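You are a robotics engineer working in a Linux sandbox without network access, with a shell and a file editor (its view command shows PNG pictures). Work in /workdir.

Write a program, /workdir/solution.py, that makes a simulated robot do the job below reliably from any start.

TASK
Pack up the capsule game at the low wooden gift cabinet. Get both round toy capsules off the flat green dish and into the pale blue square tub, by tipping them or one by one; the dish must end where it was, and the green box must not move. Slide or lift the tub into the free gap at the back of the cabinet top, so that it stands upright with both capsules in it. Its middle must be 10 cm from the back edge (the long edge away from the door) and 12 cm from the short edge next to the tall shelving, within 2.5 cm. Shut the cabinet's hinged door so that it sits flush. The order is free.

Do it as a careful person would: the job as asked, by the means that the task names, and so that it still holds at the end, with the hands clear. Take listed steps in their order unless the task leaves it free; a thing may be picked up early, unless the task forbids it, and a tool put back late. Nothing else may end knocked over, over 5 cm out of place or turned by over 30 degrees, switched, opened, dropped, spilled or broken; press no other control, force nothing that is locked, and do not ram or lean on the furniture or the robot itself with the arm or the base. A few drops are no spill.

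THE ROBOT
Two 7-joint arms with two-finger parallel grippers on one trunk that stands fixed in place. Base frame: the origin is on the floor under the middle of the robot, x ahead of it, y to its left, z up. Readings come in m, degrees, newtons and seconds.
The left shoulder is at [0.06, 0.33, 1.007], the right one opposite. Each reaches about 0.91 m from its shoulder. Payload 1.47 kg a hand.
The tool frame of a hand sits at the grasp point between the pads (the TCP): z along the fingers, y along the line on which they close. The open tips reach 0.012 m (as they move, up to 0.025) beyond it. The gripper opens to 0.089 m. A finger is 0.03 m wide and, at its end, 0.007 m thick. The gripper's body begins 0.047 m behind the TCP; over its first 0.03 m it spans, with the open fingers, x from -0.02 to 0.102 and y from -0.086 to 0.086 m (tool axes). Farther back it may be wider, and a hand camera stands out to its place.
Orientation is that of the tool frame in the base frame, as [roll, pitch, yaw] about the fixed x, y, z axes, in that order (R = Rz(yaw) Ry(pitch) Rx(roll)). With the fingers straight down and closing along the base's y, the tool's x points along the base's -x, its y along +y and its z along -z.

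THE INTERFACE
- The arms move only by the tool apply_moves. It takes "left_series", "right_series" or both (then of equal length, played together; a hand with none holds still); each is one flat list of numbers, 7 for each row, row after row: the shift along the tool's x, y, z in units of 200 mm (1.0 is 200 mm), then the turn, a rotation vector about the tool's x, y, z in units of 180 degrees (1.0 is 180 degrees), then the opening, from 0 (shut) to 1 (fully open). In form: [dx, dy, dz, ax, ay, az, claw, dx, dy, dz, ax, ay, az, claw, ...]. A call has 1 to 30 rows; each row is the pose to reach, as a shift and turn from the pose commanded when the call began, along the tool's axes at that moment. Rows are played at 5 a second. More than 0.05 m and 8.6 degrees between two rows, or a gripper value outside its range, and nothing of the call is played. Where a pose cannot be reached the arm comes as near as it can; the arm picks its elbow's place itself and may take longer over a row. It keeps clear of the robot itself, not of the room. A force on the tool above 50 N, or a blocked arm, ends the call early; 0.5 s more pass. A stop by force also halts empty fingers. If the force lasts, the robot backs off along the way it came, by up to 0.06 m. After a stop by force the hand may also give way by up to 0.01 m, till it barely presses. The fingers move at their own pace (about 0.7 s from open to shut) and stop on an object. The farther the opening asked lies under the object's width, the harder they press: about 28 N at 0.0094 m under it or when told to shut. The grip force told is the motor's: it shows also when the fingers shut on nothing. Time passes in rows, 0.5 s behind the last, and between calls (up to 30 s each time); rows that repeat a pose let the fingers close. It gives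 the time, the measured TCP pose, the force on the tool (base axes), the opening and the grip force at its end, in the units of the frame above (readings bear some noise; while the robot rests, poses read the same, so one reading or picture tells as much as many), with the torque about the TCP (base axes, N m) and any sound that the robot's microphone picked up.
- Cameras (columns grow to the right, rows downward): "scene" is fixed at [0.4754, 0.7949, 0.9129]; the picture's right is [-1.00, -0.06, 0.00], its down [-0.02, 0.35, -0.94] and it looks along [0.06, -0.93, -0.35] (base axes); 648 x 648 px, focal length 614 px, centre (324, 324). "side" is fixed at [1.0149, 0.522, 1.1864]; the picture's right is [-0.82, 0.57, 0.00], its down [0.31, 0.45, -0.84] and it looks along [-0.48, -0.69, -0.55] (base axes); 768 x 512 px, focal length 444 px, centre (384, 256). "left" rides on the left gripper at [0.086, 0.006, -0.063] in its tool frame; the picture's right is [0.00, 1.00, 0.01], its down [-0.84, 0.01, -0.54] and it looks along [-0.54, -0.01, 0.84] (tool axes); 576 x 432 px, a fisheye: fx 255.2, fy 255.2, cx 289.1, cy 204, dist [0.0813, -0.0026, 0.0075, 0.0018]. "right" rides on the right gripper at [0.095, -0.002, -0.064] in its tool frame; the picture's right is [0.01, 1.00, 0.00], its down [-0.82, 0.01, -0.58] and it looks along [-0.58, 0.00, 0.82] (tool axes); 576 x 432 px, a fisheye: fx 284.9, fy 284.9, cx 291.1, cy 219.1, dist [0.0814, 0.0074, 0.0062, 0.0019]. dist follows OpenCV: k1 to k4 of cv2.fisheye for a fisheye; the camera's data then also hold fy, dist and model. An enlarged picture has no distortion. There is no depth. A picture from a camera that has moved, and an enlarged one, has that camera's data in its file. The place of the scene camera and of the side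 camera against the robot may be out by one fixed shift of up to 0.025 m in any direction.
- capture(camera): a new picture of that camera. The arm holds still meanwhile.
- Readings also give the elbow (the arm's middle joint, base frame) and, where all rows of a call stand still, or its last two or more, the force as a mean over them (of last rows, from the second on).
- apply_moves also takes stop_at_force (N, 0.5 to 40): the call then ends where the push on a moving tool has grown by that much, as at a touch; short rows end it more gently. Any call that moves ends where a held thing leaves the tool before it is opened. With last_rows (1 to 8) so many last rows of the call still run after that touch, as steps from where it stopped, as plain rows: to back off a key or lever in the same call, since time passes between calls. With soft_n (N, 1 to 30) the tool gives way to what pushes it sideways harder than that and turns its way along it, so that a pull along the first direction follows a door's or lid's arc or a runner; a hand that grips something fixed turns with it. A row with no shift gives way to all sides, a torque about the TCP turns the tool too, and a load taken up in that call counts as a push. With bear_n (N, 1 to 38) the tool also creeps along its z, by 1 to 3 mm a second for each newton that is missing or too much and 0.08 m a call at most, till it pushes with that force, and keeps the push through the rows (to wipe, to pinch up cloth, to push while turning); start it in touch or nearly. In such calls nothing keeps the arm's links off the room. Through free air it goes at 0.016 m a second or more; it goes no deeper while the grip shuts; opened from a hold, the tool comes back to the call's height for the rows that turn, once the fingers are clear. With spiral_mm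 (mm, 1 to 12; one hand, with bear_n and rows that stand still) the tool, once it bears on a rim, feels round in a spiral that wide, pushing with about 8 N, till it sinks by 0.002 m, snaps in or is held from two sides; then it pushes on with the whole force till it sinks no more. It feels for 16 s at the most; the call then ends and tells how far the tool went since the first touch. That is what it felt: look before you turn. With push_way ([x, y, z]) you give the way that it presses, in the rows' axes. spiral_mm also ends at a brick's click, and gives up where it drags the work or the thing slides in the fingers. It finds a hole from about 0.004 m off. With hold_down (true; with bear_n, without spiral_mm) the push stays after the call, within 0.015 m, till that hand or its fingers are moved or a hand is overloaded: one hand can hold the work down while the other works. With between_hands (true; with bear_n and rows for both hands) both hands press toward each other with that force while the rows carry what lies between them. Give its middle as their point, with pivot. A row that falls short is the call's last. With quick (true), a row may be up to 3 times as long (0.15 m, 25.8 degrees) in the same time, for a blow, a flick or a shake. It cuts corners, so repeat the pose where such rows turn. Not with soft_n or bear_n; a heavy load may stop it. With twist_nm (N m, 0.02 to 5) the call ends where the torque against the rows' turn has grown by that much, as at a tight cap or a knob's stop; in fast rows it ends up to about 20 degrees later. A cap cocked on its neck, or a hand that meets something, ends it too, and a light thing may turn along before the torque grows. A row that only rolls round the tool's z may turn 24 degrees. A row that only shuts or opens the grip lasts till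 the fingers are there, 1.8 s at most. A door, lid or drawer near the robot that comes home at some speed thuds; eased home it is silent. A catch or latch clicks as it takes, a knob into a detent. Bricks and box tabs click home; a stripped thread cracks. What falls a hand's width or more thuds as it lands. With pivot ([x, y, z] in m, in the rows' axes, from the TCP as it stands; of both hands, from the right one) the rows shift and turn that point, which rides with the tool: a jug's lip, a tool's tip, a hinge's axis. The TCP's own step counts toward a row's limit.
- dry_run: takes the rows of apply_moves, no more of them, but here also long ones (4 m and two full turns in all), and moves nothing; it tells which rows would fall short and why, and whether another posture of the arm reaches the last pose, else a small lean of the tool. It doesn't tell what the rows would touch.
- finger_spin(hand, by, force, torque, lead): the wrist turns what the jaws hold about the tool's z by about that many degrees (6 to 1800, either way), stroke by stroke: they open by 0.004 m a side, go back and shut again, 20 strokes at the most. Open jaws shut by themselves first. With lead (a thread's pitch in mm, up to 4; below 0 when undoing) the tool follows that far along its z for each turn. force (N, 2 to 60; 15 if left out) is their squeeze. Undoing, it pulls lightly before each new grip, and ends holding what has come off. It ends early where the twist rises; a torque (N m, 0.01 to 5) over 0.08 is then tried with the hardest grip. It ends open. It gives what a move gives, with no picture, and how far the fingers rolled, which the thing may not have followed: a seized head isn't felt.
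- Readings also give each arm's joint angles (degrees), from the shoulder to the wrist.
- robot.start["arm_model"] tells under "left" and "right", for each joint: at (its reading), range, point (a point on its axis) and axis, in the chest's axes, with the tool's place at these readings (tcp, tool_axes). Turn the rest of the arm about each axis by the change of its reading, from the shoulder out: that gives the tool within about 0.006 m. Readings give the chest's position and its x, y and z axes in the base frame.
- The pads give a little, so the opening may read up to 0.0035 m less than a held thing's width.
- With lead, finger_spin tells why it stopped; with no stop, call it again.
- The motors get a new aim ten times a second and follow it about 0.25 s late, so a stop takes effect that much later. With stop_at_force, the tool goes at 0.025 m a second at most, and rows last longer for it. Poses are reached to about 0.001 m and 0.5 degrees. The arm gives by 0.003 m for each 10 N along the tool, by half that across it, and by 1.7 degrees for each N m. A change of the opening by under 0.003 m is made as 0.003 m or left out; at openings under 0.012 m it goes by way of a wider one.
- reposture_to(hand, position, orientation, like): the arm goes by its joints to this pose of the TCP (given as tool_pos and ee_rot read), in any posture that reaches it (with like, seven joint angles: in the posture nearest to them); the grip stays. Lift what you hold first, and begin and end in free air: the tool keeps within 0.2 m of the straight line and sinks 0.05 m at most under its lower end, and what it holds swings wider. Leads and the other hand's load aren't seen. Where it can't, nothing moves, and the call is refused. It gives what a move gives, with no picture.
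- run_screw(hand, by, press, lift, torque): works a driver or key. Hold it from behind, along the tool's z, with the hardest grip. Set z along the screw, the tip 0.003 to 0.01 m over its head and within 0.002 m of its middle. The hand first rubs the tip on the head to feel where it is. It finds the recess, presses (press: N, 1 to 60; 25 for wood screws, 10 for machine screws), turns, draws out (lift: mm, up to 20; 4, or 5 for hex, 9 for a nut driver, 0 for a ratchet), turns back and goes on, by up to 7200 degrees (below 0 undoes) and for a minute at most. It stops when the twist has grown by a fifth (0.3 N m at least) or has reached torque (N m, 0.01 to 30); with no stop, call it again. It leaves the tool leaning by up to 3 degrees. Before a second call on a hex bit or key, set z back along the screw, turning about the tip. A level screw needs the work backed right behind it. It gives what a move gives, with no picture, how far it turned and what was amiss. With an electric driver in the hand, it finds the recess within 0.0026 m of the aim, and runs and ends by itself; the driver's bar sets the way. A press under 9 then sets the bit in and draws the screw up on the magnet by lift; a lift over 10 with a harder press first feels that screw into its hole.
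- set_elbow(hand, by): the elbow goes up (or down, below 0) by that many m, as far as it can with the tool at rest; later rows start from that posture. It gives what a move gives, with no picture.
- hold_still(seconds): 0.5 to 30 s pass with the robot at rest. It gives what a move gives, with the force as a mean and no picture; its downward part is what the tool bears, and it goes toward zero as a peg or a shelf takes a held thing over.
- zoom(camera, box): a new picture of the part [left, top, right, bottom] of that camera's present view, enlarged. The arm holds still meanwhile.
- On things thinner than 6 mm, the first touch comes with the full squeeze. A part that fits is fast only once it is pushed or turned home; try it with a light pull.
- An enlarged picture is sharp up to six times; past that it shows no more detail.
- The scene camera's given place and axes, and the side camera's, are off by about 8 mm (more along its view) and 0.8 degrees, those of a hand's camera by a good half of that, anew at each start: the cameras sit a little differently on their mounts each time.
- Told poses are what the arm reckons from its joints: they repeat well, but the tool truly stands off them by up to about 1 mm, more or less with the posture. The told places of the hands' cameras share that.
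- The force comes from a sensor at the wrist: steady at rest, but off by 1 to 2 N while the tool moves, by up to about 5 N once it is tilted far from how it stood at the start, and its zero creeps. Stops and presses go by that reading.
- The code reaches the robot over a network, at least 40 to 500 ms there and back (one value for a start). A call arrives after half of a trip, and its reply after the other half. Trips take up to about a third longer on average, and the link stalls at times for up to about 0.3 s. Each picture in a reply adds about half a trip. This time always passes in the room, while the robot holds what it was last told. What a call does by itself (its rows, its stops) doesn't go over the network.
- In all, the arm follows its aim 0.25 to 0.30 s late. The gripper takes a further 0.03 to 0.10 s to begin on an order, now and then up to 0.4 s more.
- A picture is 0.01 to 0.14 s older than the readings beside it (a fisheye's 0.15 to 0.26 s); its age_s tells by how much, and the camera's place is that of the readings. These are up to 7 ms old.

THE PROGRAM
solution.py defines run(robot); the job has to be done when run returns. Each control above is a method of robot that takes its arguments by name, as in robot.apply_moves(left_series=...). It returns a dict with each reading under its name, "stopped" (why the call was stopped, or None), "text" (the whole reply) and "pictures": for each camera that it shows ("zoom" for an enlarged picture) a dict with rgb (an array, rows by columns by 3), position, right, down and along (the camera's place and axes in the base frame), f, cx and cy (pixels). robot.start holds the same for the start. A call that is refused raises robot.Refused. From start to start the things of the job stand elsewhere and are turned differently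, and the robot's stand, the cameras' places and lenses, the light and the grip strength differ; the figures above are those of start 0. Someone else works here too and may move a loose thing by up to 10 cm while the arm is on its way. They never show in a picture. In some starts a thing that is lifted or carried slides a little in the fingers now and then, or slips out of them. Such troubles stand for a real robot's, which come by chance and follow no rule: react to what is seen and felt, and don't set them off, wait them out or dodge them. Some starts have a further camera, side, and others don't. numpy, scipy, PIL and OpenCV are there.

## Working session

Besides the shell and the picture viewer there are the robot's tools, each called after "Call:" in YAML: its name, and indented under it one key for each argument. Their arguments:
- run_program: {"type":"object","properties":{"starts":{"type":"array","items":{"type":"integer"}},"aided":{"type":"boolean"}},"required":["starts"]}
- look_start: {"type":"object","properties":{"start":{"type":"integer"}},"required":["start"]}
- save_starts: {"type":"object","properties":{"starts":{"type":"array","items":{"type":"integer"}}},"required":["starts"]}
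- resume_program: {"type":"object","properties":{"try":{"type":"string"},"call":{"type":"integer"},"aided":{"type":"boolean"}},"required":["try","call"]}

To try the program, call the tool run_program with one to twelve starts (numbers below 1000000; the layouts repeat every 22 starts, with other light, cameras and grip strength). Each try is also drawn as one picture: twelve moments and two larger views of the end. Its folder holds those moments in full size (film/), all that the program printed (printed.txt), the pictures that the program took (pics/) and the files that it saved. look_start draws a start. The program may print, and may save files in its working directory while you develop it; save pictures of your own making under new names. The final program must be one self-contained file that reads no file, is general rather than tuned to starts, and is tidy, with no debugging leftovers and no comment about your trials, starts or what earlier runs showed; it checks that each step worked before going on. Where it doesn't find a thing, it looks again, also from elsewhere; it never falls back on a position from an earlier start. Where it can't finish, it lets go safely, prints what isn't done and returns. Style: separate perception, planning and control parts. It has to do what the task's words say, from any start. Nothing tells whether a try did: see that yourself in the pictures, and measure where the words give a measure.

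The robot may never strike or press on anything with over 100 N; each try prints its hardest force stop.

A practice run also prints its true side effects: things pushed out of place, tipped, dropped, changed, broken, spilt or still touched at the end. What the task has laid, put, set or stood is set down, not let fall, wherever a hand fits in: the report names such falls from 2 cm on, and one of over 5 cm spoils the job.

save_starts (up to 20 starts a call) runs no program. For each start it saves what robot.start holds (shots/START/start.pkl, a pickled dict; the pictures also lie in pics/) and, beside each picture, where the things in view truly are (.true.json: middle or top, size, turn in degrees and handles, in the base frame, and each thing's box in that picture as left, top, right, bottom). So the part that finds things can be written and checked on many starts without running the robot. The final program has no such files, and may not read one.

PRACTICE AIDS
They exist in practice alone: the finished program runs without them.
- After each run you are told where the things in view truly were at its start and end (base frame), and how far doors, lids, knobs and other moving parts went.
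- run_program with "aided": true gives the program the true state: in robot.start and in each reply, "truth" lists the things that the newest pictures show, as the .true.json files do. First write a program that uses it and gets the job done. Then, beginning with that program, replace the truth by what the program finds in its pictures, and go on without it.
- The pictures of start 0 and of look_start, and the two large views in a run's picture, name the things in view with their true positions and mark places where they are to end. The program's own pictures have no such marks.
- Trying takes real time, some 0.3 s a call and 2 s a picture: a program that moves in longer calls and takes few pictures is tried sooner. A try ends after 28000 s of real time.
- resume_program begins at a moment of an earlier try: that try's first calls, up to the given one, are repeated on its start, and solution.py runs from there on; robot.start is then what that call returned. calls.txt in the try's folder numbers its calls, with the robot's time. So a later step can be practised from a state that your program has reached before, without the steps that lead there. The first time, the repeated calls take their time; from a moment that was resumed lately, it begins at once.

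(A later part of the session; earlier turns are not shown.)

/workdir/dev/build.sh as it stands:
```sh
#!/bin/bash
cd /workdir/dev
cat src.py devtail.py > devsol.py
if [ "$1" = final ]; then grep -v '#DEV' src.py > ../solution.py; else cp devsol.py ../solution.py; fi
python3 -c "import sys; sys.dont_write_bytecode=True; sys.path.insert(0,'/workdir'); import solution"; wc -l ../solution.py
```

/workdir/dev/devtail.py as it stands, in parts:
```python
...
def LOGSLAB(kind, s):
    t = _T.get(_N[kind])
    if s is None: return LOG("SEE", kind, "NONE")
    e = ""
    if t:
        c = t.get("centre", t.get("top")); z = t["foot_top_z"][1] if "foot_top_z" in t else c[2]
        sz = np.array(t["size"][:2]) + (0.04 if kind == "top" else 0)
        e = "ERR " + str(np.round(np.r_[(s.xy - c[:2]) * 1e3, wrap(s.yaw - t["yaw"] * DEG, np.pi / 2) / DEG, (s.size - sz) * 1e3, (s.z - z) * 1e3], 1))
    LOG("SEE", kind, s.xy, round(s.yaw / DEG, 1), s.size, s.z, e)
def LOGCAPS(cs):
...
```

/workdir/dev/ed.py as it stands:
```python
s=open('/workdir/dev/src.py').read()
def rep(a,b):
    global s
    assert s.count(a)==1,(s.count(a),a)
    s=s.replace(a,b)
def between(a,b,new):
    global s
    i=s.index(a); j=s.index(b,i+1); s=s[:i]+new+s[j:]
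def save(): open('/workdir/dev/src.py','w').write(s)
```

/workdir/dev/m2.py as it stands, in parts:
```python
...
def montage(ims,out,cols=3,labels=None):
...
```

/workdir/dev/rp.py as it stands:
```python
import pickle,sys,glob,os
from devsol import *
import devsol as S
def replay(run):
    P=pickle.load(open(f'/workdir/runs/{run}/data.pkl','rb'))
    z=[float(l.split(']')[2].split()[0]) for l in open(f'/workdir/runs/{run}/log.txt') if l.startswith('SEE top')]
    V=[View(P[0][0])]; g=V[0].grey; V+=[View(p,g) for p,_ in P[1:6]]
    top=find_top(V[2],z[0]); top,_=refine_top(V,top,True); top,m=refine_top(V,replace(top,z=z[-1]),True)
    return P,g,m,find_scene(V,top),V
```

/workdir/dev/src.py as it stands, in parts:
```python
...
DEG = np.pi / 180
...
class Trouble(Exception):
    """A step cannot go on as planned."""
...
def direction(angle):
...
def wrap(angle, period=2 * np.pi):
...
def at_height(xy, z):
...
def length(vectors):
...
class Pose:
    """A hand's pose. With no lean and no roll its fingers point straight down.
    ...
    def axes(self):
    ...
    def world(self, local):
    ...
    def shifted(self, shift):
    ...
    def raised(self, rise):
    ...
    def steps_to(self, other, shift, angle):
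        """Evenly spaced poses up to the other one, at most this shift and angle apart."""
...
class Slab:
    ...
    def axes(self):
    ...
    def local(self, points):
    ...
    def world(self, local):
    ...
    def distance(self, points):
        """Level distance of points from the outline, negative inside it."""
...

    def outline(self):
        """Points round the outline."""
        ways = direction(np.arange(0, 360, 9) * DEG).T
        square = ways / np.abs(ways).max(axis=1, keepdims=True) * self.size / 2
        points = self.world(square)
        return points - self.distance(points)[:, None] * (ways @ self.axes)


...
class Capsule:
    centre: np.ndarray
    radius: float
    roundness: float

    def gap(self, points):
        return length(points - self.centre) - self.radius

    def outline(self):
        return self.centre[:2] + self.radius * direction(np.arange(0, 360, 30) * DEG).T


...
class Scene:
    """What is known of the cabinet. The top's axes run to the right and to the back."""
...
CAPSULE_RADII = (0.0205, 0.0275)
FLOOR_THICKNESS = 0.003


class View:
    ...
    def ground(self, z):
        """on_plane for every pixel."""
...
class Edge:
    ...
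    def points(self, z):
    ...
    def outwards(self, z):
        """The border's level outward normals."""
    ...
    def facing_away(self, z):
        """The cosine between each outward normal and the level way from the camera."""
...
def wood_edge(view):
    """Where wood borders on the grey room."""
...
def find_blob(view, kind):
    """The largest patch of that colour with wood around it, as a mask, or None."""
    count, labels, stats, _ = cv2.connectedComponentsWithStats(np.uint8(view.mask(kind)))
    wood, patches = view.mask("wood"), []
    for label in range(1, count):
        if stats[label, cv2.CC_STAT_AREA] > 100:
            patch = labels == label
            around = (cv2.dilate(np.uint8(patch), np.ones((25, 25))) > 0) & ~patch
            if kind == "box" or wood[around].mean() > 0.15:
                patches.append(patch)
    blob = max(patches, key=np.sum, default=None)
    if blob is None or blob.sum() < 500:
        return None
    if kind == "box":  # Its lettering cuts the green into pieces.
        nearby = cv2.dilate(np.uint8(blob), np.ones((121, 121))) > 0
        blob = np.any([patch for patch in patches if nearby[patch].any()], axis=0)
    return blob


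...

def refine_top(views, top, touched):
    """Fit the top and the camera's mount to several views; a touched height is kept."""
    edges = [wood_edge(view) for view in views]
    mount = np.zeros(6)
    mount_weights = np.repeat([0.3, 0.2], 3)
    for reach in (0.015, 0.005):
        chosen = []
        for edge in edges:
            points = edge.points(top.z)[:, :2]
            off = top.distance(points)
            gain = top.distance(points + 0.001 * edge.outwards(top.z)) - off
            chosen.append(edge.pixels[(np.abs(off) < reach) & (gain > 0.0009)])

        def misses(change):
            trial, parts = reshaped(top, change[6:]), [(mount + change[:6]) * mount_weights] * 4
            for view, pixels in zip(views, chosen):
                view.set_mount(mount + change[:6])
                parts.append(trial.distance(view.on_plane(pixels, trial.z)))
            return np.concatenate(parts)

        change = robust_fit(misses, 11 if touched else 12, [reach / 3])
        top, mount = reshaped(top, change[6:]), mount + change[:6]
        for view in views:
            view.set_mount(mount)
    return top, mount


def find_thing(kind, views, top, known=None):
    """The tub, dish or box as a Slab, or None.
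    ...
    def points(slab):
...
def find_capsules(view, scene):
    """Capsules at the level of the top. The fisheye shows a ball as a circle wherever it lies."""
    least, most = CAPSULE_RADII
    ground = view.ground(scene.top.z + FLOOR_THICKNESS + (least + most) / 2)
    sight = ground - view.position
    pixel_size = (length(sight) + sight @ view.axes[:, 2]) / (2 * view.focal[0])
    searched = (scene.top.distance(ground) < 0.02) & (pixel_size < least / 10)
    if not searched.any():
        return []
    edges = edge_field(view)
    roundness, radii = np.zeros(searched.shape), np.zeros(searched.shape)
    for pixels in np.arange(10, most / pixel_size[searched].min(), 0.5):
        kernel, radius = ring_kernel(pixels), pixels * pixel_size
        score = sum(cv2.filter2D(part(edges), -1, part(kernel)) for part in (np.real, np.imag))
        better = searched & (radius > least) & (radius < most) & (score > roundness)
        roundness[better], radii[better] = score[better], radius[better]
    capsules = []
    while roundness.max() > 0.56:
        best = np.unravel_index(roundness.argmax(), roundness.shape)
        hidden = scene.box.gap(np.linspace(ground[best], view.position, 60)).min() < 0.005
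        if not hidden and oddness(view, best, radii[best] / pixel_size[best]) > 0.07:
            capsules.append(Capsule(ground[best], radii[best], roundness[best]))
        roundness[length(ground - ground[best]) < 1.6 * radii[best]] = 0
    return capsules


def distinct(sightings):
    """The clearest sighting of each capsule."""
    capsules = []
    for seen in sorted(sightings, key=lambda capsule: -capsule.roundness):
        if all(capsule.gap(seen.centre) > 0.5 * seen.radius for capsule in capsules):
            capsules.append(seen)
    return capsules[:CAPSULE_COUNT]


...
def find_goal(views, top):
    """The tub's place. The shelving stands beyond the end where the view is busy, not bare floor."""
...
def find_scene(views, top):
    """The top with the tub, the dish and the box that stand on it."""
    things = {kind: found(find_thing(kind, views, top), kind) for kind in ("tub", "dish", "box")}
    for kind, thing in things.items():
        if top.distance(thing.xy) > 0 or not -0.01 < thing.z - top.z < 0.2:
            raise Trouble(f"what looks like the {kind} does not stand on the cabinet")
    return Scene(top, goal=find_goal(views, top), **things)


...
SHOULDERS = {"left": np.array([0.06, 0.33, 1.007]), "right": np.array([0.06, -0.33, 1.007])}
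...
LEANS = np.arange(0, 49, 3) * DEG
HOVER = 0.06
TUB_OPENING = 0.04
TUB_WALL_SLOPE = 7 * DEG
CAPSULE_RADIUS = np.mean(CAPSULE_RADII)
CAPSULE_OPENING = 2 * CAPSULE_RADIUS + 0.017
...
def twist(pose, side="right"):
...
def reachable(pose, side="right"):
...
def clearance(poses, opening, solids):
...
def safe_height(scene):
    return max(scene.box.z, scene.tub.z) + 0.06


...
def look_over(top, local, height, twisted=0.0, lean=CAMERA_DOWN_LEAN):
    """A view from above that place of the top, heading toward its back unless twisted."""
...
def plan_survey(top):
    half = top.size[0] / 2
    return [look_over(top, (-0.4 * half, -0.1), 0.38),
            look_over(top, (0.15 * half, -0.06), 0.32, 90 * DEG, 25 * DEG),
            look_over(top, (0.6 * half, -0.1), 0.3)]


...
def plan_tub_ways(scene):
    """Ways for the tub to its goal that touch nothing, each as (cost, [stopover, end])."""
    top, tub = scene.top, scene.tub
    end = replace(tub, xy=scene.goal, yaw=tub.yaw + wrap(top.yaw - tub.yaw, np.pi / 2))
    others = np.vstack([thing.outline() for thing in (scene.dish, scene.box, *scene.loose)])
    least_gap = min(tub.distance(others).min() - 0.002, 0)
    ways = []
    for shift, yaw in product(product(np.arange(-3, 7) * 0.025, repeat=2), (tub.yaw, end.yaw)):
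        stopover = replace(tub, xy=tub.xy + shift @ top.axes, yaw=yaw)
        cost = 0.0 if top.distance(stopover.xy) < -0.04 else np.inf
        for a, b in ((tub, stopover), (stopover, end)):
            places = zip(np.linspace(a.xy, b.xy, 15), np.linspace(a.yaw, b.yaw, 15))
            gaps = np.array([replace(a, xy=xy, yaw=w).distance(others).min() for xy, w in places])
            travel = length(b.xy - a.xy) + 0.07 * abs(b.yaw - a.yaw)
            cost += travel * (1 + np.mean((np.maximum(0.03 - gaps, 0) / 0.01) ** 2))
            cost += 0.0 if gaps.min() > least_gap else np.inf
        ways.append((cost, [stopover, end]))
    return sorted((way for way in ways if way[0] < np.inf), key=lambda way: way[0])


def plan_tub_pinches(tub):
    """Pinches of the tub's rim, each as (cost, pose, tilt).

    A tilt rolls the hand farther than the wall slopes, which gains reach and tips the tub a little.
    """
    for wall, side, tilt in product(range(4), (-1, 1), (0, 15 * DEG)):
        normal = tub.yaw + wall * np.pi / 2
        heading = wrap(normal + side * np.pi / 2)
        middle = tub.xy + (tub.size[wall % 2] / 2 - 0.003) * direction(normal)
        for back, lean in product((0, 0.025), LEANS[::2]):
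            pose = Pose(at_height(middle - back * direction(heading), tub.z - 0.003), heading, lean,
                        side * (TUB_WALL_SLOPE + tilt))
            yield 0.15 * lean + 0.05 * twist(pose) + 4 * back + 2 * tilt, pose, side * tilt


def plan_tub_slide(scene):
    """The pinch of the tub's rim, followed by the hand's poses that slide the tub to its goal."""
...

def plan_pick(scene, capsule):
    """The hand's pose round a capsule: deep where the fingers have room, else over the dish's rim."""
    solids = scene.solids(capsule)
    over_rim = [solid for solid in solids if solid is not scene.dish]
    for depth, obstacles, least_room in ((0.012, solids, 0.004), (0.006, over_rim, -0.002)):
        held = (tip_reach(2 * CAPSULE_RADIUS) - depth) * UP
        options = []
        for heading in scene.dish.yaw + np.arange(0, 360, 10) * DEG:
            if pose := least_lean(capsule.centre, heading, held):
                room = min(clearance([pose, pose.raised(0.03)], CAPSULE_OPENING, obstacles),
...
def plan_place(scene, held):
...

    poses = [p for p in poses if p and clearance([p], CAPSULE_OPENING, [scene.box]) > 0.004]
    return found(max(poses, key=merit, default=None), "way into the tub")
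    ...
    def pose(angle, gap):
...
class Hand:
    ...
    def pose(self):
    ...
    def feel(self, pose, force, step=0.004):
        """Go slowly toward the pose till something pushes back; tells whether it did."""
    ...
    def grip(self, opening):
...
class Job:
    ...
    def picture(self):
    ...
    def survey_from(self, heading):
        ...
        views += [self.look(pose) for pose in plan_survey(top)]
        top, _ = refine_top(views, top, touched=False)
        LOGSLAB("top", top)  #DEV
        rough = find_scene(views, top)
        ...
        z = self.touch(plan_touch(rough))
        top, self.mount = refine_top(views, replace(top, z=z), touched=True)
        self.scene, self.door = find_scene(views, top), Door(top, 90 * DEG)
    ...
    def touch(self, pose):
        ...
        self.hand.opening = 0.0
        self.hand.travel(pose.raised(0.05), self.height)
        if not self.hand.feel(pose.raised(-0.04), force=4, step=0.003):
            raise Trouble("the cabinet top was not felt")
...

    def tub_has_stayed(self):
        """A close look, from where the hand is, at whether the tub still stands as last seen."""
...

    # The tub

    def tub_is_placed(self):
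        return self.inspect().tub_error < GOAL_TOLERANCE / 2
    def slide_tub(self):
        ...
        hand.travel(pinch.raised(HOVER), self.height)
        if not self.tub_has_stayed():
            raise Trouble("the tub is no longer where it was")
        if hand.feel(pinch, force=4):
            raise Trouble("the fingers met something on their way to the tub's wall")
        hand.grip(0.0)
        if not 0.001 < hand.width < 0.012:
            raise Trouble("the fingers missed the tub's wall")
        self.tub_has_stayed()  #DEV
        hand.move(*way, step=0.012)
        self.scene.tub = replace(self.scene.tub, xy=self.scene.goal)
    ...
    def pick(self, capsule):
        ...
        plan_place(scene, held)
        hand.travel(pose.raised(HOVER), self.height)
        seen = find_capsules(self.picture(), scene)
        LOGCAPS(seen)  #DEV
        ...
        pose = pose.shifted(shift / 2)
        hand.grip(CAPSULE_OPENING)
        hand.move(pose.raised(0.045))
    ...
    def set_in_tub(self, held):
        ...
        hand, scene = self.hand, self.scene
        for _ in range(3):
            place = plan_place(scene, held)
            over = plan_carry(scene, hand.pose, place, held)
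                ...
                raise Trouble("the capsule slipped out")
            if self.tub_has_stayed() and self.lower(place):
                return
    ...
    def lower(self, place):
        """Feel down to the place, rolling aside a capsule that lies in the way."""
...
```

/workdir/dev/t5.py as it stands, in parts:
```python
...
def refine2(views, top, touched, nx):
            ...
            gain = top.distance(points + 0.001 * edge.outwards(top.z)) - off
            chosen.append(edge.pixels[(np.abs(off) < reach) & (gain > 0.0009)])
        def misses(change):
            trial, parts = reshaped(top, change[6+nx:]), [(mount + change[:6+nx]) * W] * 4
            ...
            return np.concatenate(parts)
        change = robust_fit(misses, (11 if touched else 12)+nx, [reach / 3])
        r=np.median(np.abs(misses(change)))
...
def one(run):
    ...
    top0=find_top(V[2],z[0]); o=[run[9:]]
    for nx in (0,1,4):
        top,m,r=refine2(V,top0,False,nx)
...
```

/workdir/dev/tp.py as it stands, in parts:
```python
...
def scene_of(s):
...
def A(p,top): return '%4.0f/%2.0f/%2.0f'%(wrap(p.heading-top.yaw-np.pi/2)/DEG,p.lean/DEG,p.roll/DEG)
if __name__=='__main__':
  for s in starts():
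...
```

```bash
cd /workdir/dev && sed -i 's/& (gain > 0.0009)\]/\& (gain > 0.0009) \& (edge.facing_away(top.z) > 0.1)]/; s/for nx in (0,1,4)/for nx in (0,1)/' t5.py && OMP_NUM_THREADS=1 python3 t5.py | sed -E 's/ +/ /g'; python3 - <<'E'
from rp import *
from m2 import montage
P,g,m,sc,V=replay('006_start101'); ims=[]; top=sc.top
for (p,_),v in zip(P,V):
    im=np.ascontiguousarray(p['rgb'][...,::-1]); e=wood_edge(v); pts=e.points(top.z)[:,:2]; off=top.distance(pts); gain=top.distance(pts+0.001*e.outwards(top.z))-off
    for q,o,g_ in zip(e.pixels,off,gain):
        if abs(o)<0.015 and g_>0.0009: cv2.circle(im,tuple(int(x) for x in q),1,(0,255,0) if abs(o)<0.0015 else (0,0,255) if o>0 else (255,0,0),-1)
    ims.append(im)
montage(ims,'a.png',3)
E
```

```text
100 | [ 0. -0.8 -12.1] r0.59 | [ 0.1 -0.6 -7.9] r0.57 [8.2 6.2]
101 | [ -1.9 -0.6 -25. ] r0.51 | [ -1.9 -0.9 -25.3] r0.52 [24.8 3.3]
102 | [ 0.7 0.8 -6. ] r0.49 | [ 0.8 0.8 -4.6] r0.48 [-1.1 4.9]
103 | [ -2.1 -2.4 -23. ] r0.55 | [ -2.1 -2.4 -22. ] r0.55 [26.1 1.6]
104 | [ -0.5 -0.1 -10.3] r0.54 | [ -0.5 -0.1 -10.2] r0.54 [1.5 0.4]
105 | [ 0.5 -1. -4.2] r0.50 | [ 0.5 -1. -3.3] r0.51 [0.8 3. ]
106 | [ -2.5 1. -10.1] r0.56 | [ -2.4 0.5 -12.6] r0.56 [-2. 6.2]
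107 | [ -0.8 -2.7 -13.5] r0.68 | [ -0.8 -2.8 -14.4] r0.68 [4.6 1.6]
108 | [-0.2 0.4 -5. ] r0.52 | [-0.2 0.4 -4.9] r0.51 [0.1 2.3]
109 | [-0.1 -0.1 -9.1] r0.48 | [ -0.1 -0.4 -10.6] r0.48 [0.6 4.4]
110 | [-0.2 1.1 -4.1] r0.50 | [-0.3 0.2 -7.2] r0.49 [-5.9 6. ]
111 | [ -0.1 -0.1 -10.8] r0.50 | [-0.2 0.1 -7.8] r0.50 [2.6 4.9]
```

View /workdir/dev/a.png

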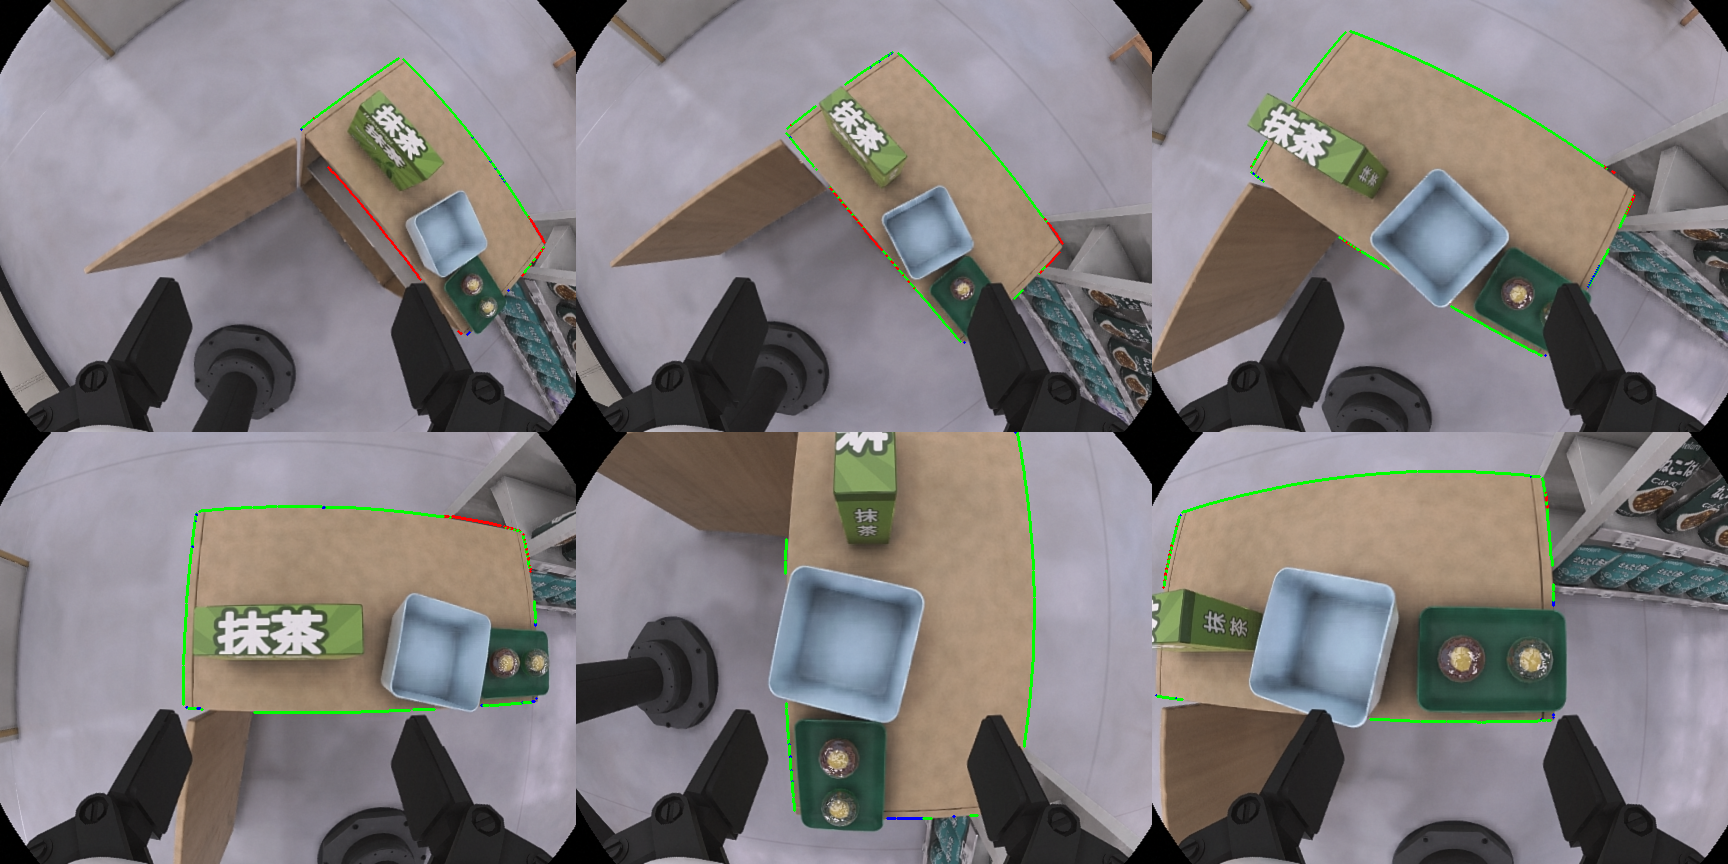

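```bash
cd /workdir/dev && python3 - <<'E'
from ed import *
rep('''def refine_top(views, top, touched):
    """Fit the top and the camera's mount to several views; a touched height is kept."""''','''def refine_top(views, top):
    """Fit the top's outline and the camera's mount to several views, which keep that mount."""''')
rep('''            chosen.append(edge.pixels[(np.abs(off) < reach) & (gain > 0.0009)])
''','''            aligned = (gain > 0.0009) & (edge.facing_away(top.z) > 0)
            chosen.append(edge.pixels[aligned & (np.abs(off) < reach)])
''')
rep('11 if touched else 12','11')
rep('''            around = (cv2.dilate(np.uint8(patch), np.ones((25, 25))) > 0) & ~patch
''','''            span = max(25, int(0.5 * np.sqrt(patch.sum())))
            around = (cv2.dilate(np.uint8(patch), np.ones((span, span))) > 0) & ~patch
''')
rep('''    radius: float
    roundness: float
''','''    radius: float
    clarity: float
''')
rep('''            capsules.append(Capsule(ground[best], radii[best], roundness[best]))
''','''            steepness = -sight[best][2] / length(sight[best])
            capsules.append(Capsule(ground[best], radii[best], roundness[best] * steepness))
            capsules[-1].roundness = roundness[best]  #DEV
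''')
rep('-capsule.roundness','-capsule.clarity')
rep('''    return Scene(top, goal=find_goal(views, top), **things)
''','''    things["box"].size += 2 * BOX_MARGIN
    things["box"].z += BOX_MARGIN
    return Scene(top, goal=find_goal(views, top), **things)
''')
rep('''    """The top with the tub, the dish and the box that stand on it."""''','''    """The top with the tub, the dish and the box. The box, not to be touched, gets a margin."""''')
rep('''FLOOR_THICKNESS = 0.003
''','''FLOOR_THICKNESS = 0.003
BOX_MARGIN = 0.008
''')
rep('''            look_over(top, (0.6 * half, -0.1), 0.3)]''','''            look_over(top, (0.6 * half, -0.1), 0.3),
            look_over(top, (0.5 * half, -0.03), 0.32, -70 * DEG, 15 * DEG)]''')
rep('''        top, _ = refine_top(views, top, touched=False)
''','''        top, _ = refine_top(views, top)
''')
rep('replace(top, z=z), touched=True)','replace(top, z=z))')
rep('''pose.raised(0.05), self.height)
        if not self.hand.feel(pose.raised(-0.04)''','''pose.raised(HOVER), self.height)
        if not self.hand.feel(pose.raised(-HOVER)''')
rep('scene.tub.z) + 0.06','scene.tub.z) + 0.07')
between('    def tub_has_stayed','    # The tub','''    def tub_has_moved(self, in_doubt=False):
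        """A close look, from where the hand is, at whether the tub still stands as last seen."""
        tub = find_thing("tub", [self.picture()], self.scene.top, self.scene.tub)
        LOGSLAB("tub", tub)  #DEV
        return in_doubt if tub is None else length(tub.xy - self.scene.tub.xy) > 0.018

''')
rep('''        if not self.tub_has_stayed():
            raise Trouble("the tub is no longer where it was")
''','''        if self.tub_has_moved():
            raise Trouble("the tub has moved")
''')
rep('''        if not 0.001 < hand.width < 0.012:
            raise Trouble("the fingers missed the tub's wall")
        self.tub_has_stayed()  #DEV
''','''        if not 0.001 < hand.width < 0.012 or self.tub_has_moved():
            raise Trouble("the fingers missed their place on the tub's wall")
''')
rep('''        for _ in range(3):
            place = plan_place''','''        for attempt in range(3):
            place = plan_place''')
rep('if self.tub_has_stayed() and self.lower(place):','if not self.tub_has_moved(in_doubt=attempt == 0) and self.lower(place):')
between('''        seen = find_capsules(self.picture(), scene)''','''        hand.grip(CAPSULE_OPENING)''','''        pose = pose.shifted(self.capsule_shift(capsule) / 2)
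''')
rep('''    # The tub

''','''    def capsule_shift(self, capsule):
        """A close look, from where the hand is, at how far off its last place the capsule lies."""
        seen = find_capsules(self.picture(), self.scene)
        LOGCAPS(seen)  #DEV
        for close in seen:
            if close.matches(capsule):
                return close.centre - capsule.centre
        if not all(any(map(close.matches, self.scene.capsules)) for close in seen):
            raise Trouble("the capsule has moved")
        return np.zeros(3)

    # The tub

''')
rep('''    def outline(self):
        return self.centre[:2]''','''    def matches(self, other):
        return length(other.centre - self.centre) < self.radius / 2

    def outline(self):
        return self.centre[:2]''')
save()
s=open('rp.py').read().replace(',True)',')').replace('P[1:6]','P[1:(6 if run<"007" else 7)]'); open('rp.py','w').write(s)
s=open('devtail.py').read().replace('''+ (0.04 if kind == "top" else 0)''','''+ (0.04 if kind == "top" else 0.016 if kind == "box" else 0); z += 0.008 * (kind == "box")'''); open('devtail.py','w').write(s)
E
./build.sh; cat > tq.py <<'E'
from tp import *
from multiprocessing import Pool
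def one(s):
    try: sc0,door=scene_of(s)
    except KeyError: return []
    rng=np.random.default_rng(s); top=sc0.top; R=[]
    sc0.box.size=sc0.box.size+0.016; sc0.box.z+=0.008
    moves=[top.axes[1]*d for d in (0.06,0.08,0.1)]+[direction(rng.uniform(0,6.3))*rng.uniform(0.04,0.1) for _ in range(25)]
    for i,mv in enumerate(moves):
        sc=replace(sc0,tub=replace(sc0.tub,xy=sc0.tub.xy+mv,yaw=sc0.tub.yaw+(i>2)*rng.normal()*0.15))
        if top.distance(sc.tub.xy)>-0.05 or min(sc.tub.distance(x.outline()).min() for x in (sc.dish,sc.box))<-0.003: continue
        t0=time.time()
        try: w=plan_tub_slide(sc); r=(abs(w[0].roll)/DEG,w[0].lean/DEG)
        except Trouble: r=(-1,-1)
        R.append((s,i,*top.local(sc.tub.xy),length(sc.tub.xy-SHOULDERS['right'][:2]),*r,time.time()-t0))
    return R
if __name__=='__main__':
    with Pool(2) as p: R=np.array(sum(p.map(one,[s for s in range(22) if s not in (6,17)]+[39]),[]))
    print(len(R),'tilt',(R[:,5]>10).sum(),'fail',(R[:,5]<0).sum(),'tmax',R[:,7].max()); print(R[(R[:,5]<0)|(R[:,5]>10)])
E
OMP_NUM_THREADS=1 python3 tq.py
```

```text
1288 ../solution.py
187 tilt 0 fail 0 tmax 0.1883544921875
[]
```

```bash
cd /workdir/dev && python3 - <<'E'
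from ed import *
between('def plan_tub_pinches','def plan_pick','''def plan_tub_pinches(scene):
    """Pinches of the tub's rim that are clear and within reach, each as (cost, pose)."""
    tub, solids = scene.tub, scene.solids(but=scene.tub)
    for wall, side, back, lean in product(range(4), (-1, 1), (0, 0.025), LEANS[::2]):
        normal = tub.yaw + wall * np.pi / 2
        heading = wrap(normal + side * np.pi / 2)
        middle = tub.xy + (tub.size[wall % 2] / 2 - 0.003) * direction(normal)
        point = at_height(middle - back * direction(heading), tub.z - 0.003)
        pose = Pose(point, heading, lean, side * TUB_WALL_SLOPE)
        if reachable(pose) and clearance([pose, pose.raised(HOVER)], TUB_OPENING, solids) > MARGIN:
            yield 0.15 * lean + 0.05 * twist(pose) + 4 * back, pose


def plan_tub_slide(scene):
    """The pinch of the tub's rim, followed by the hand's poses that slide the tub to its goal."""
    tub = scene.tub

    def carried(pinch, place):
        position = at_height(place.world(tub.local(pinch.position)), pinch.z)
        return replace(pinch, position=position, heading=pinch.heading + place.yaw - tub.yaw)

    pairs = product(plan_tub_pinches(scene), plan_tub_ways(scene))
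    for (_, pinch), (_, places) in sorted(pairs, key=lambda pair: pair[0][0] + pair[1][0]):
        stopover, end = (carried(pinch, place) for place in places)
        if reachable(stopover) and reachable(end):
            swept = pinch.steps_to(stopover, 0.02, 0.1) + stopover.steps_to(end, 0.02, 0.1)
            if clearance(swept, 0, [scene.box, *scene.loose]) > MARGIN:
                return pinch, stopover, end
    raise Trouble("there is no clear way for the tub within reach")


''')
rep('''HOVER = 0.06
''','''HOVER = 0.06
MARGIN = 0.004
''')
rep('''        ways.append((cost, [stopover, end]))
    return sorted((way for way in ways if way[0] < np.inf), key=lambda way: way[0])
''','''        if cost < np.inf:
            yield cost, [stopover, end]
''')
rep('''    ways = []
''','')
rep('((0.012, solids, 0.004)','((0.012, solids, MARGIN)')
rep('[scene.box]) > 0.004]','[scene.box]) > MARGIN]')
save()
E
./build.sh; cat > tr.py <<'E'
from tp import *
from multiprocessing import Pool
def one(s):
    sc,door=scene_of(s); top=sc.top
    sc.box.size=sc.box.size+0.016; sc.box.z+=0.008
    sc.tub=replace(sc.tub,xy=sc.goal,yaw=top.yaw); rows=[]
    for v in np.arange(0.15,-0.16,-0.02):
        r=''
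        for u in np.arange(-0.29,0.3,0.02):
            c=Capsule(at_height(top.world([u,v]),top.z+0.027),0.024,1); sc.capsules=[c]
            if sc.tub.distance(c.centre)<0.019 or sc.box.distance(c.centre)<0.016 or abs(sc.dish.distance(c.centre))<0.024: r+=' '; continue
            try: p=plan_pick(sc,c); r+='.' if ((c.centre-p.position)@p.axes)[2]<0.015 else 's'
            except Trouble: r+='X'
        rows.append(r)
    return rows
if __name__=='__main__':
    with Pool(2) as p: R=p.map(one,[0,2,15,19])
    for r in zip(*R): print(' | '.join(r))
E
OMP_NUM_THREADS=1 python3 tr.py; OMP_NUM_THREADS=1 python3 tq.py
```

```text
1284 ../solution.py
XXXXXXXXXXXXXXXssssssXXXXXXsss | XXXXXXXXXXXXXXXXss.sssXsss.... | XXXXXXXXXXXXXXXXXXXXXXXXXXXXXs | XXXXXXXXXXXXXX.....s.sXsss....
XXXXXXXXXXXXXs...ssX        X. | XXXXXXXXXXXXXXXs..ss        .. | XXXXXXXXXXXXXXXXXXXX        X. | XXXXXXXXXXXX.......s        ..
XXXXXXXXXXXs......sX        X. | XXXXXXXXXXXXXs.....X        .. | XXXXXXXXXXXXXXXXXXXX        X. | XXXXXXXXXXX........s        ..
XXXXXXXXXXX.......sX        X. | XXXXXXXXXXXXs......X        .. | XXXXXXXXXXXXXXXXXXXX        s. | XXXXXXXXXXs........X        ..
XXXXXXXXXXXs......sX        s. | XXXXXXXXXXXs.......s        .. | XXXXXXXXXXXXXXXXXXXX        X. | XXXXXXXXXXX.........        ..
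XXXXXXXXXXXsss.....s        .. | XXXXXXXXXXs.........        .. | XXXXXXXXXXXXXXXXXXXX        s. | XXXXXXXXXXXXss......        ..
XXXXXXXXXXXXXs......        .. | XXXXXXXXXXs.........        .. | XXXXXXXXXXXXXXXssssX        .. | XXXXXXXXXXXXXs......        ..
XXXXXXXXXXXXXXs.....        .. | XXXXXXXXXX..........        .. | XXXXXXXXXXXXXXXss.sX        .. | XXXXXXXXXXXXXX......        ..
XXXXXXXXXXXXXXs.....           | XXXXXXXXXs........ss        .. | XXXXXXXXXX   Xsss..s        ss | XXXXXXXXXXXXXX......          
XXX           X......s         |          ........          s.. | XX           s......s          | XX           Xs......         
XXX           X......s         |          ........          s.. | XX           X.......          | XX           XX......         
XXX           Xs.....s  ss...s |          XsX.....  ss...s  ... | XX           XX......   s...s  | XX           XX......   s...s 
XXX           Xs......  ...... |          XXX.....  ......  ... | XX           XXXX....   .....  | XX           XXs.....   ..... 
sXX      XXXXXXX......  ss...s |       XsXXXX.....  ss...s  ... | XXX  XXXXXsXXXXXX....   s...s  | XXX       XXXXXX.....   s...s 
s.XXXXXXXXXXXXXX......         | XXXXXss.sXXX.....          ... | XXXXXXXs.ssXXXXX.....          | XXXsXXXXXXXXXXXX.....         
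ssXX.XXXXXXXXXXX......         | XXXXXs...sX......          ... | XXXXXXss...XXXXs.....          | ..sssXXXXXXXXXXs.....         
187 tilt 0 fail 0 tmax 0.16154122352600098
[]
```

Call:
run_program:
  starts: [200,201,202,203,204,205,206,207,208,209,213,214]

```text
start 200: the program ran to its end; ended at 274 s after 107 calls; force stops 0; side effects: none; picture: runs/007_start200/film.png
truly, at the start (base frame, m): toy capsule middle [0.603, -0.409, 0.651], turned 133.0 degrees; ice tub middle [0.793, -0.285, 0.659], turned -58.0 degrees; toy capsule middle [0.654, -0.361, 0.651], turned 133.0 degrees; gift cabinet top top [0.793, -0.353, 0.624], turned -137.0 degrees; gift cabinet door middle [0.717, 0.23, 0.319], turned to 100.0 degrees (shut 0.0, open 105.0); takings dish middle [0.628, -0.385, 0.634], turned -137.0 degrees
truly, at the end (base frame, m): toy capsule middle [0.723, -0.541, 0.651], turned 133.0 degrees; ice tub middle [0.705, -0.521, 0.659], turned -46.0 degrees; toy capsule middle [0.689, -0.503, 0.651], turned 43.0 degrees; gift cabinet top top [0.793, -0.353, 0.624], turned -137.0 degrees; gift cabinet door middle [0.675, -0.23, 0.319], turned to -0.0 degrees (shut 0.0, open 105.0); takings dish middle [0.628, -0.385, 0.634], turned -137.0 degrees
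truly, parts that move: gift cabinet door turns from 0 (shut) to 105 (open) degrees: 100 at the start, -0 to 100 on the way, -0 at the end
Setback: the capsule has moved.
Done.

start 201: the program ran to its end; ended at 239 s after 109 calls; force stops 0; side effects: none; picture: runs/007_start201/film.png
truly, at the start (base frame, m): toy capsule middle [0.582, -0.45, 0.643], turned -131.0 degrees; ice tub middle [0.737, -0.284, 0.651], turned 139.0 degrees; toy capsule middle [0.627, -0.391, 0.643], turned 134.0 degrees; gift cabinet top top [0.822, -0.293, 0.616], turned -131.0 degrees; gift cabinet door middle [0.672, 0.262, 0.311], turned to 95.0 degrees (shut 0.0, open 105.0); takings dish middle [0.596, -0.414, 0.626], turned -131.0 degrees
truly, at the end (base frame, m): toy capsule middle [0.73, -0.45, 0.643], turned -160.0 degrees; ice tub middle [0.75, -0.467, 0.651], turned 139.0 degrees; toy capsule middle [0.772, -0.488, 0.643], turned 96.0 degrees; gift cabinet top top [0.822, -0.293, 0.616], turned -131.0 degrees; gift cabinet door middle [0.693, -0.182, 0.311], turned to -0.0 degrees (shut 0.0, open 105.0); takings dish middle [0.596, -0.414, 0.626], turned -131.0 degrees
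truly, parts that move: gift cabinet door turns from 0 (shut) to 105 (open) degrees: 95 at the start, -0 to 95 on the way, -0 at the end
Setback: the tub has moved.
Done.

start 202: the program ran to its end; ended at 216 s after 99 calls; force stops 0; side effects: none; picture: runs/007_start202/film.png
truly, at the start (base frame, m): toy capsule middle [0.574, -0.51, 0.652], turned 139.0 degrees; ice tub middle [0.722, -0.355, 0.659], turned 63.0 degrees; toy capsule middle [0.636, -0.449, 0.652], turned -147.0 degrees; gift cabinet top top [0.803, -0.387, 0.624], turned -131.0 degrees; gift cabinet door middle [0.674, 0.187, 0.32], turned to 100.0 degrees (shut 0.0, open 105.0); takings dish middle [0.597, -0.484, 0.634], turned -131.0 degrees
truly, at the end (base frame, m): toy capsule middle [0.713, -0.543, 0.652], turned 49.0 degrees; ice tub middle [0.73, -0.558, 0.659], turned 49.0 degrees; toy capsule middle [0.751, -0.577, 0.652], turned -177.0 degrees; gift cabinet top top [0.803, -0.387, 0.624], turned -131.0 degrees; gift cabinet door middle [0.675, -0.275, 0.32], turned to -0.0 degrees (shut 0.0, open 105.0); takings dish middle [0.597, -0.484, 0.634], turned -131.0 degrees
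truly, parts that move: gift cabinet door turns from 0 (shut) to 105 (open) degrees: 100 at the start, -0 to 100 on the way, -0 at the end
Done.

start 203: the program ran to its end; ended at 223 s after 98 calls; force stops 0; side effects: none; picture: runs/007_start203/film.png
truly, at the start (base frame, m): toy capsule middle [0.613, -0.404, 0.649], turned 140.0 degrees; ice tub middle [0.743, -0.236, 0.657], turned -111.0 degrees; toy capsule middle [0.651, -0.341, 0.649], turned -5.0 degrees; gift cabinet top top [0.846, -0.265, 0.622], turned -130.0 degrees; gift cabinet door middle [0.677, 0.281, 0.317], turned to 93.5 degrees (shut 0.0, open 105.0); takings dish middle [0.636, -0.377, 0.632], turned -130.0 degrees
truly, at the end (base frame, m): toy capsule middle [0.757, -0.424, 0.649], turned 50.0 degrees; ice tub middle [0.777, -0.44, 0.657], turned -130.0 degrees; toy capsule middle [0.801, -0.461, 0.649], turned -56.0 degrees; gift cabinet top top [0.846, -0.265, 0.622], turned -130.0 degrees; gift cabinet door middle [0.715, -0.157, 0.317], turned to -0.0 degrees (shut 0.0, open 105.0); takings dish middle [0.636, -0.377, 0.632], turned -130.0 degrees
truly, parts that move: gift cabinet door turns from 0 (shut) to 105 (open) degrees: 93.5 at the start, -0 to 93.5 on the way, -0 at the end
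Done.

start 204: the simulator could not run this start; take another

start 205: the program ran to its end; ended at 251 s after 97 calls; force stops 0; side effects: none; picture: runs/007_start205/film.png
truly, at the start (base frame, m): toy capsule middle [0.558, -0.502, 0.64], turned 54.0 degrees; ice tub middle [0.709, -0.343, 0.648], turned 49.0 degrees; toy capsule middle [0.619, -0.438, 0.64], turned 135.0 degrees; gift cabinet top top [0.809, -0.375, 0.613], turned -135.0 degrees; gift cabinet door middle [0.684, 0.179, 0.308], turned to 92.1 degrees (shut 0.0, open 105.0); takings dish middle [0.594, -0.463, 0.623], turned -135.0 degrees
truly, at the end (base frame, m): toy capsule middle [0.748, -0.564, 0.64], turned 23.0 degrees; ice tub middle [0.727, -0.543, 0.648], turned 45.0 degrees; toy capsule middle [0.71, -0.524, 0.64], turned 45.0 degrees; gift cabinet top top [0.809, -0.375, 0.613], turned -135.0 degrees; gift cabinet door middle [0.687, -0.256, 0.308], turned to -0.0 degrees (shut 0.0, open 105.0); takings dish middle [0.594, -0.463, 0.623], turned -135.0 degrees
truly, parts that move: gift cabinet door turns from 0 (shut) to 105 (open) degrees: 92.1 at the start, -0 to 92.1 on the way, -0 at the end
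Done.

start 206: the program ran to its end; ended at 251 s after 108 calls; force stops 0; side effects: none; picture: runs/007_start206/film.png
truly, at the start (base frame, m): toy capsule middle [0.575, -0.445, 0.656], turned -21.0 degrees; ice tub middle [0.728, -0.281, 0.664], turned 136.0 degrees; toy capsule middle [0.607, -0.379, 0.656], turned 136.0 degrees; gift cabinet top top [0.802, -0.305, 0.629], turned -134.0 degrees; gift cabinet door middle [0.684, 0.263, 0.324], turned to 97.0 degrees (shut 0.0, open 105.0); takings dish middle [0.583, -0.404, 0.639], turned -134.0 degrees
truly, at the end (base frame, m): toy capsule middle [0.743, -0.496, 0.656], turned -52.0 degrees; ice tub middle [0.722, -0.476, 0.664], turned 136.0 degrees; toy capsule middle [0.705, -0.458, 0.656], turned 46.0 degrees; gift cabinet top top [0.802, -0.305, 0.629], turned -134.0 degrees; gift cabinet door middle [0.678, -0.189, 0.324], turned to -0.0 degrees (shut 0.0, open 105.0); takings dish middle [0.583, -0.404, 0.639], turned -134.0 degrees
truly, parts that move: gift cabinet door turns from 0 (shut) to 105 (open) degrees: 97 at the start, -0 to 97 on the way, -0 at the end
Setback: the capsule has moved.
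Done.

start 207: the program ran to its end; ended at 223 s after 98 calls; force stops 0; side effects: none; picture: runs/007_start207/film.png
truly, at the start (base frame, m): toy capsule middle [0.653, -0.472, 0.653], turned 139.0 degrees; ice tub middle [0.823, -0.314, 0.66], turned -122.0 degrees; toy capsule middle [0.701, -0.412, 0.653], turned 102.0 degrees; gift cabinet top top [0.836, -0.398, 0.625], turned -131.0 degrees; gift cabinet door middle [0.66, 0.133, 0.32], turned to 89.2 degrees (shut 0.0, open 105.0)
truly, at the end (base frame, m): toy capsule middle [0.747, -0.559, 0.653], turned 49.0 degrees; ice tub middle [0.764, -0.573, 0.66], turned -131.0 degrees; toy capsule middle [0.781, -0.59, 0.653], turned 70.0 degrees; gift cabinet top top [0.836, -0.398, 0.625], turned -131.0 degrees; gift cabinet door middle [0.706, -0.288, 0.32], turned to -0.0 degrees (shut 0.0, open 105.0); takings dish middle [0.676, -0.446, 0.635], turned -131.0 degrees
truly, parts that move: gift cabinet door turns from 0 (shut) to 105 (open) degrees: 89.2 at the start, -0 to 89.2 on the way, -0 at the end
Done.

start 208: the program ran to its end; ended at 221 s after 97 calls; force stops 0; side effects: none; picture: runs/007_start208/film.png
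truly, at the start (base frame, m): toy capsule middle [0.562, -0.454, 0.641], turned 65.0 degrees; ice tub middle [0.721, -0.282, 0.649], turned 138.0 degrees; toy capsule middle [0.602, -0.383, 0.641], turned 138.0 degrees; gift cabinet top top [0.799, -0.301, 0.614], turned -132.0 degrees; gift cabinet door middle [0.64, 0.236, 0.309], turned to 89.7 degrees (shut 0.0, open 105.0); takings dish middle [0.579, -0.409, 0.624], turned -132.0 degrees
truly, at the end (base frame, m): toy capsule middle [0.739, -0.492, 0.641], turned 27.0 degrees; ice tub middle [0.721, -0.474, 0.649], turned 138.0 degrees; toy capsule middle [0.701, -0.459, 0.641], turned 48.0 degrees; gift cabinet top top [0.799, -0.301, 0.614], turned -132.0 degrees; gift cabinet door middle [0.672, -0.187, 0.309], turned to -0.0 degrees (shut 0.0, open 105.0); takings dish middle [0.579, -0.409, 0.624], turned -132.0 degrees
truly, parts that move: gift cabinet door turns from 0 (shut) to 105 (open) degrees: 89.7 at the start, -0 to 89.7 on the way, -0 at the end
Done.

start 209: the program ran to its end; ended at 249 s after 110 calls; force stops 0; side effects: none; picture: runs/007_start209/film.png
truly, at the start (base frame, m): toy capsule middle [0.628, -0.335, 0.656], turned 140.0 degrees; ice tub middle [0.757, -0.173, 0.664], turned 129.0 degrees; toy capsule middle [0.673, -0.282, 0.656], turned 140.0 degrees; gift cabinet top top [0.816, -0.253, 0.629], turned -130.0 degrees; gift cabinet door middle [0.675, 0.318, 0.324], turned to 100.0 degrees (shut 0.0, open 105.0); takings dish middle [0.651, -0.309, 0.639], turned -130.0 degrees
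truly, at the end (base frame, m): toy capsule middle [0.728, -0.413, 0.656], turned 43.0 degrees; ice tub middle [0.749, -0.428, 0.664], turned 140.0 degrees; toy capsule middle [0.77, -0.448, 0.656], turned 50.0 degrees; gift cabinet top top [0.816, -0.253, 0.629], turned -130.0 degrees; gift cabinet door middle [0.685, -0.144, 0.324], turned to -0.0 degrees (shut 0.0, open 105.0); takings dish middle [0.651, -0.309, 0.639], turned -130.0 degrees
truly, parts that move: gift cabinet door turns from 0 (shut) to 105 (open) degrees: 100 at the start, -0 to 100 on the way, -0 at the end
Setback: the tub has moved.
Done.

start 213: the program ran to its end; ended at 221 s after 98 calls; force stops 0; side effects: none; picture: runs/007_start213/film.png
truly, at the start (base frame, m): toy capsule middle [0.617, -0.505, 0.646], turned -101.0 degrees; ice tub middle [0.798, -0.334, 0.654], turned 135.0 degrees; toy capsule middle [0.686, -0.461, 0.646], turned 162.0 degrees; gift cabinet top top [0.866, -0.356, 0.619], turned -128.0 degrees; gift cabinet door middle [0.668, 0.168, 0.314], turned to 89.7 degrees (shut 0.0, open 105.0); takings dish middle [0.654, -0.481, 0.629], turned -128.0 degrees
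truly, at the end (base frame, m): toy capsule middle [0.825, -0.545, 0.646], turned -121.0 degrees; ice tub middle [0.804, -0.533, 0.654], turned 142.0 degrees; toy capsule middle [0.787, -0.52, 0.646], turned 125.0 degrees; gift cabinet top top [0.866, -0.356, 0.619], turned -128.0 degrees; gift cabinet door middle [0.731, -0.252, 0.314], turned to -0.0 degrees (shut 0.0, open 105.0); takings dish middle [0.654, -0.481, 0.629], turned -128.0 degrees
truly, parts that move: gift cabinet door turns from 0 (shut) to 105 (open) degrees: 89.7 at the start, -0 to 89.7 on the way, -0 at the end
Done.

start 214: the program ran to its end; ended at 236 s after 99 calls; force stops 0; side effects: none; picture: runs/007_start214/film.png
truly, at the start (base frame, m): toy capsule middle [0.637, -0.372, 0.642], turned 43.0 degrees; ice tub middle [0.815, -0.217, 0.65], turned 140.0 degrees; toy capsule middle [0.705, -0.315, 0.642], turned 146.0 degrees; gift cabinet top top [0.841, -0.295, 0.615], turned -130.0 degrees; gift cabinet door middle [0.679, 0.256, 0.31], turned to 94.7 degrees (shut 0.0, open 105.0); takings dish middle [0.678, -0.35, 0.625], turned -130.0 degrees
truly, at the end (base frame, m): toy capsule middle [0.756, -0.458, 0.642], turned 1.0 degrees; ice tub middle [0.775, -0.474, 0.65], turned 140.0 degrees; toy capsule middle [0.795, -0.482, 0.642], turned 53.0 degrees; gift cabinet top top [0.841, -0.295, 0.615], turned -130.0 degrees; gift cabinet door middle [0.71, -0.186, 0.31], turned to -0.0 degrees (shut 0.0, open 105.0); takings dish middle [0.678, -0.35, 0.625], turned -130.0 degrees
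truly, parts that move: gift cabinet door turns from 0 (shut) to 105 (open) degrees: 94.7 at the start, -0 to 94.7 on the way, -0 at the end
Done.
```

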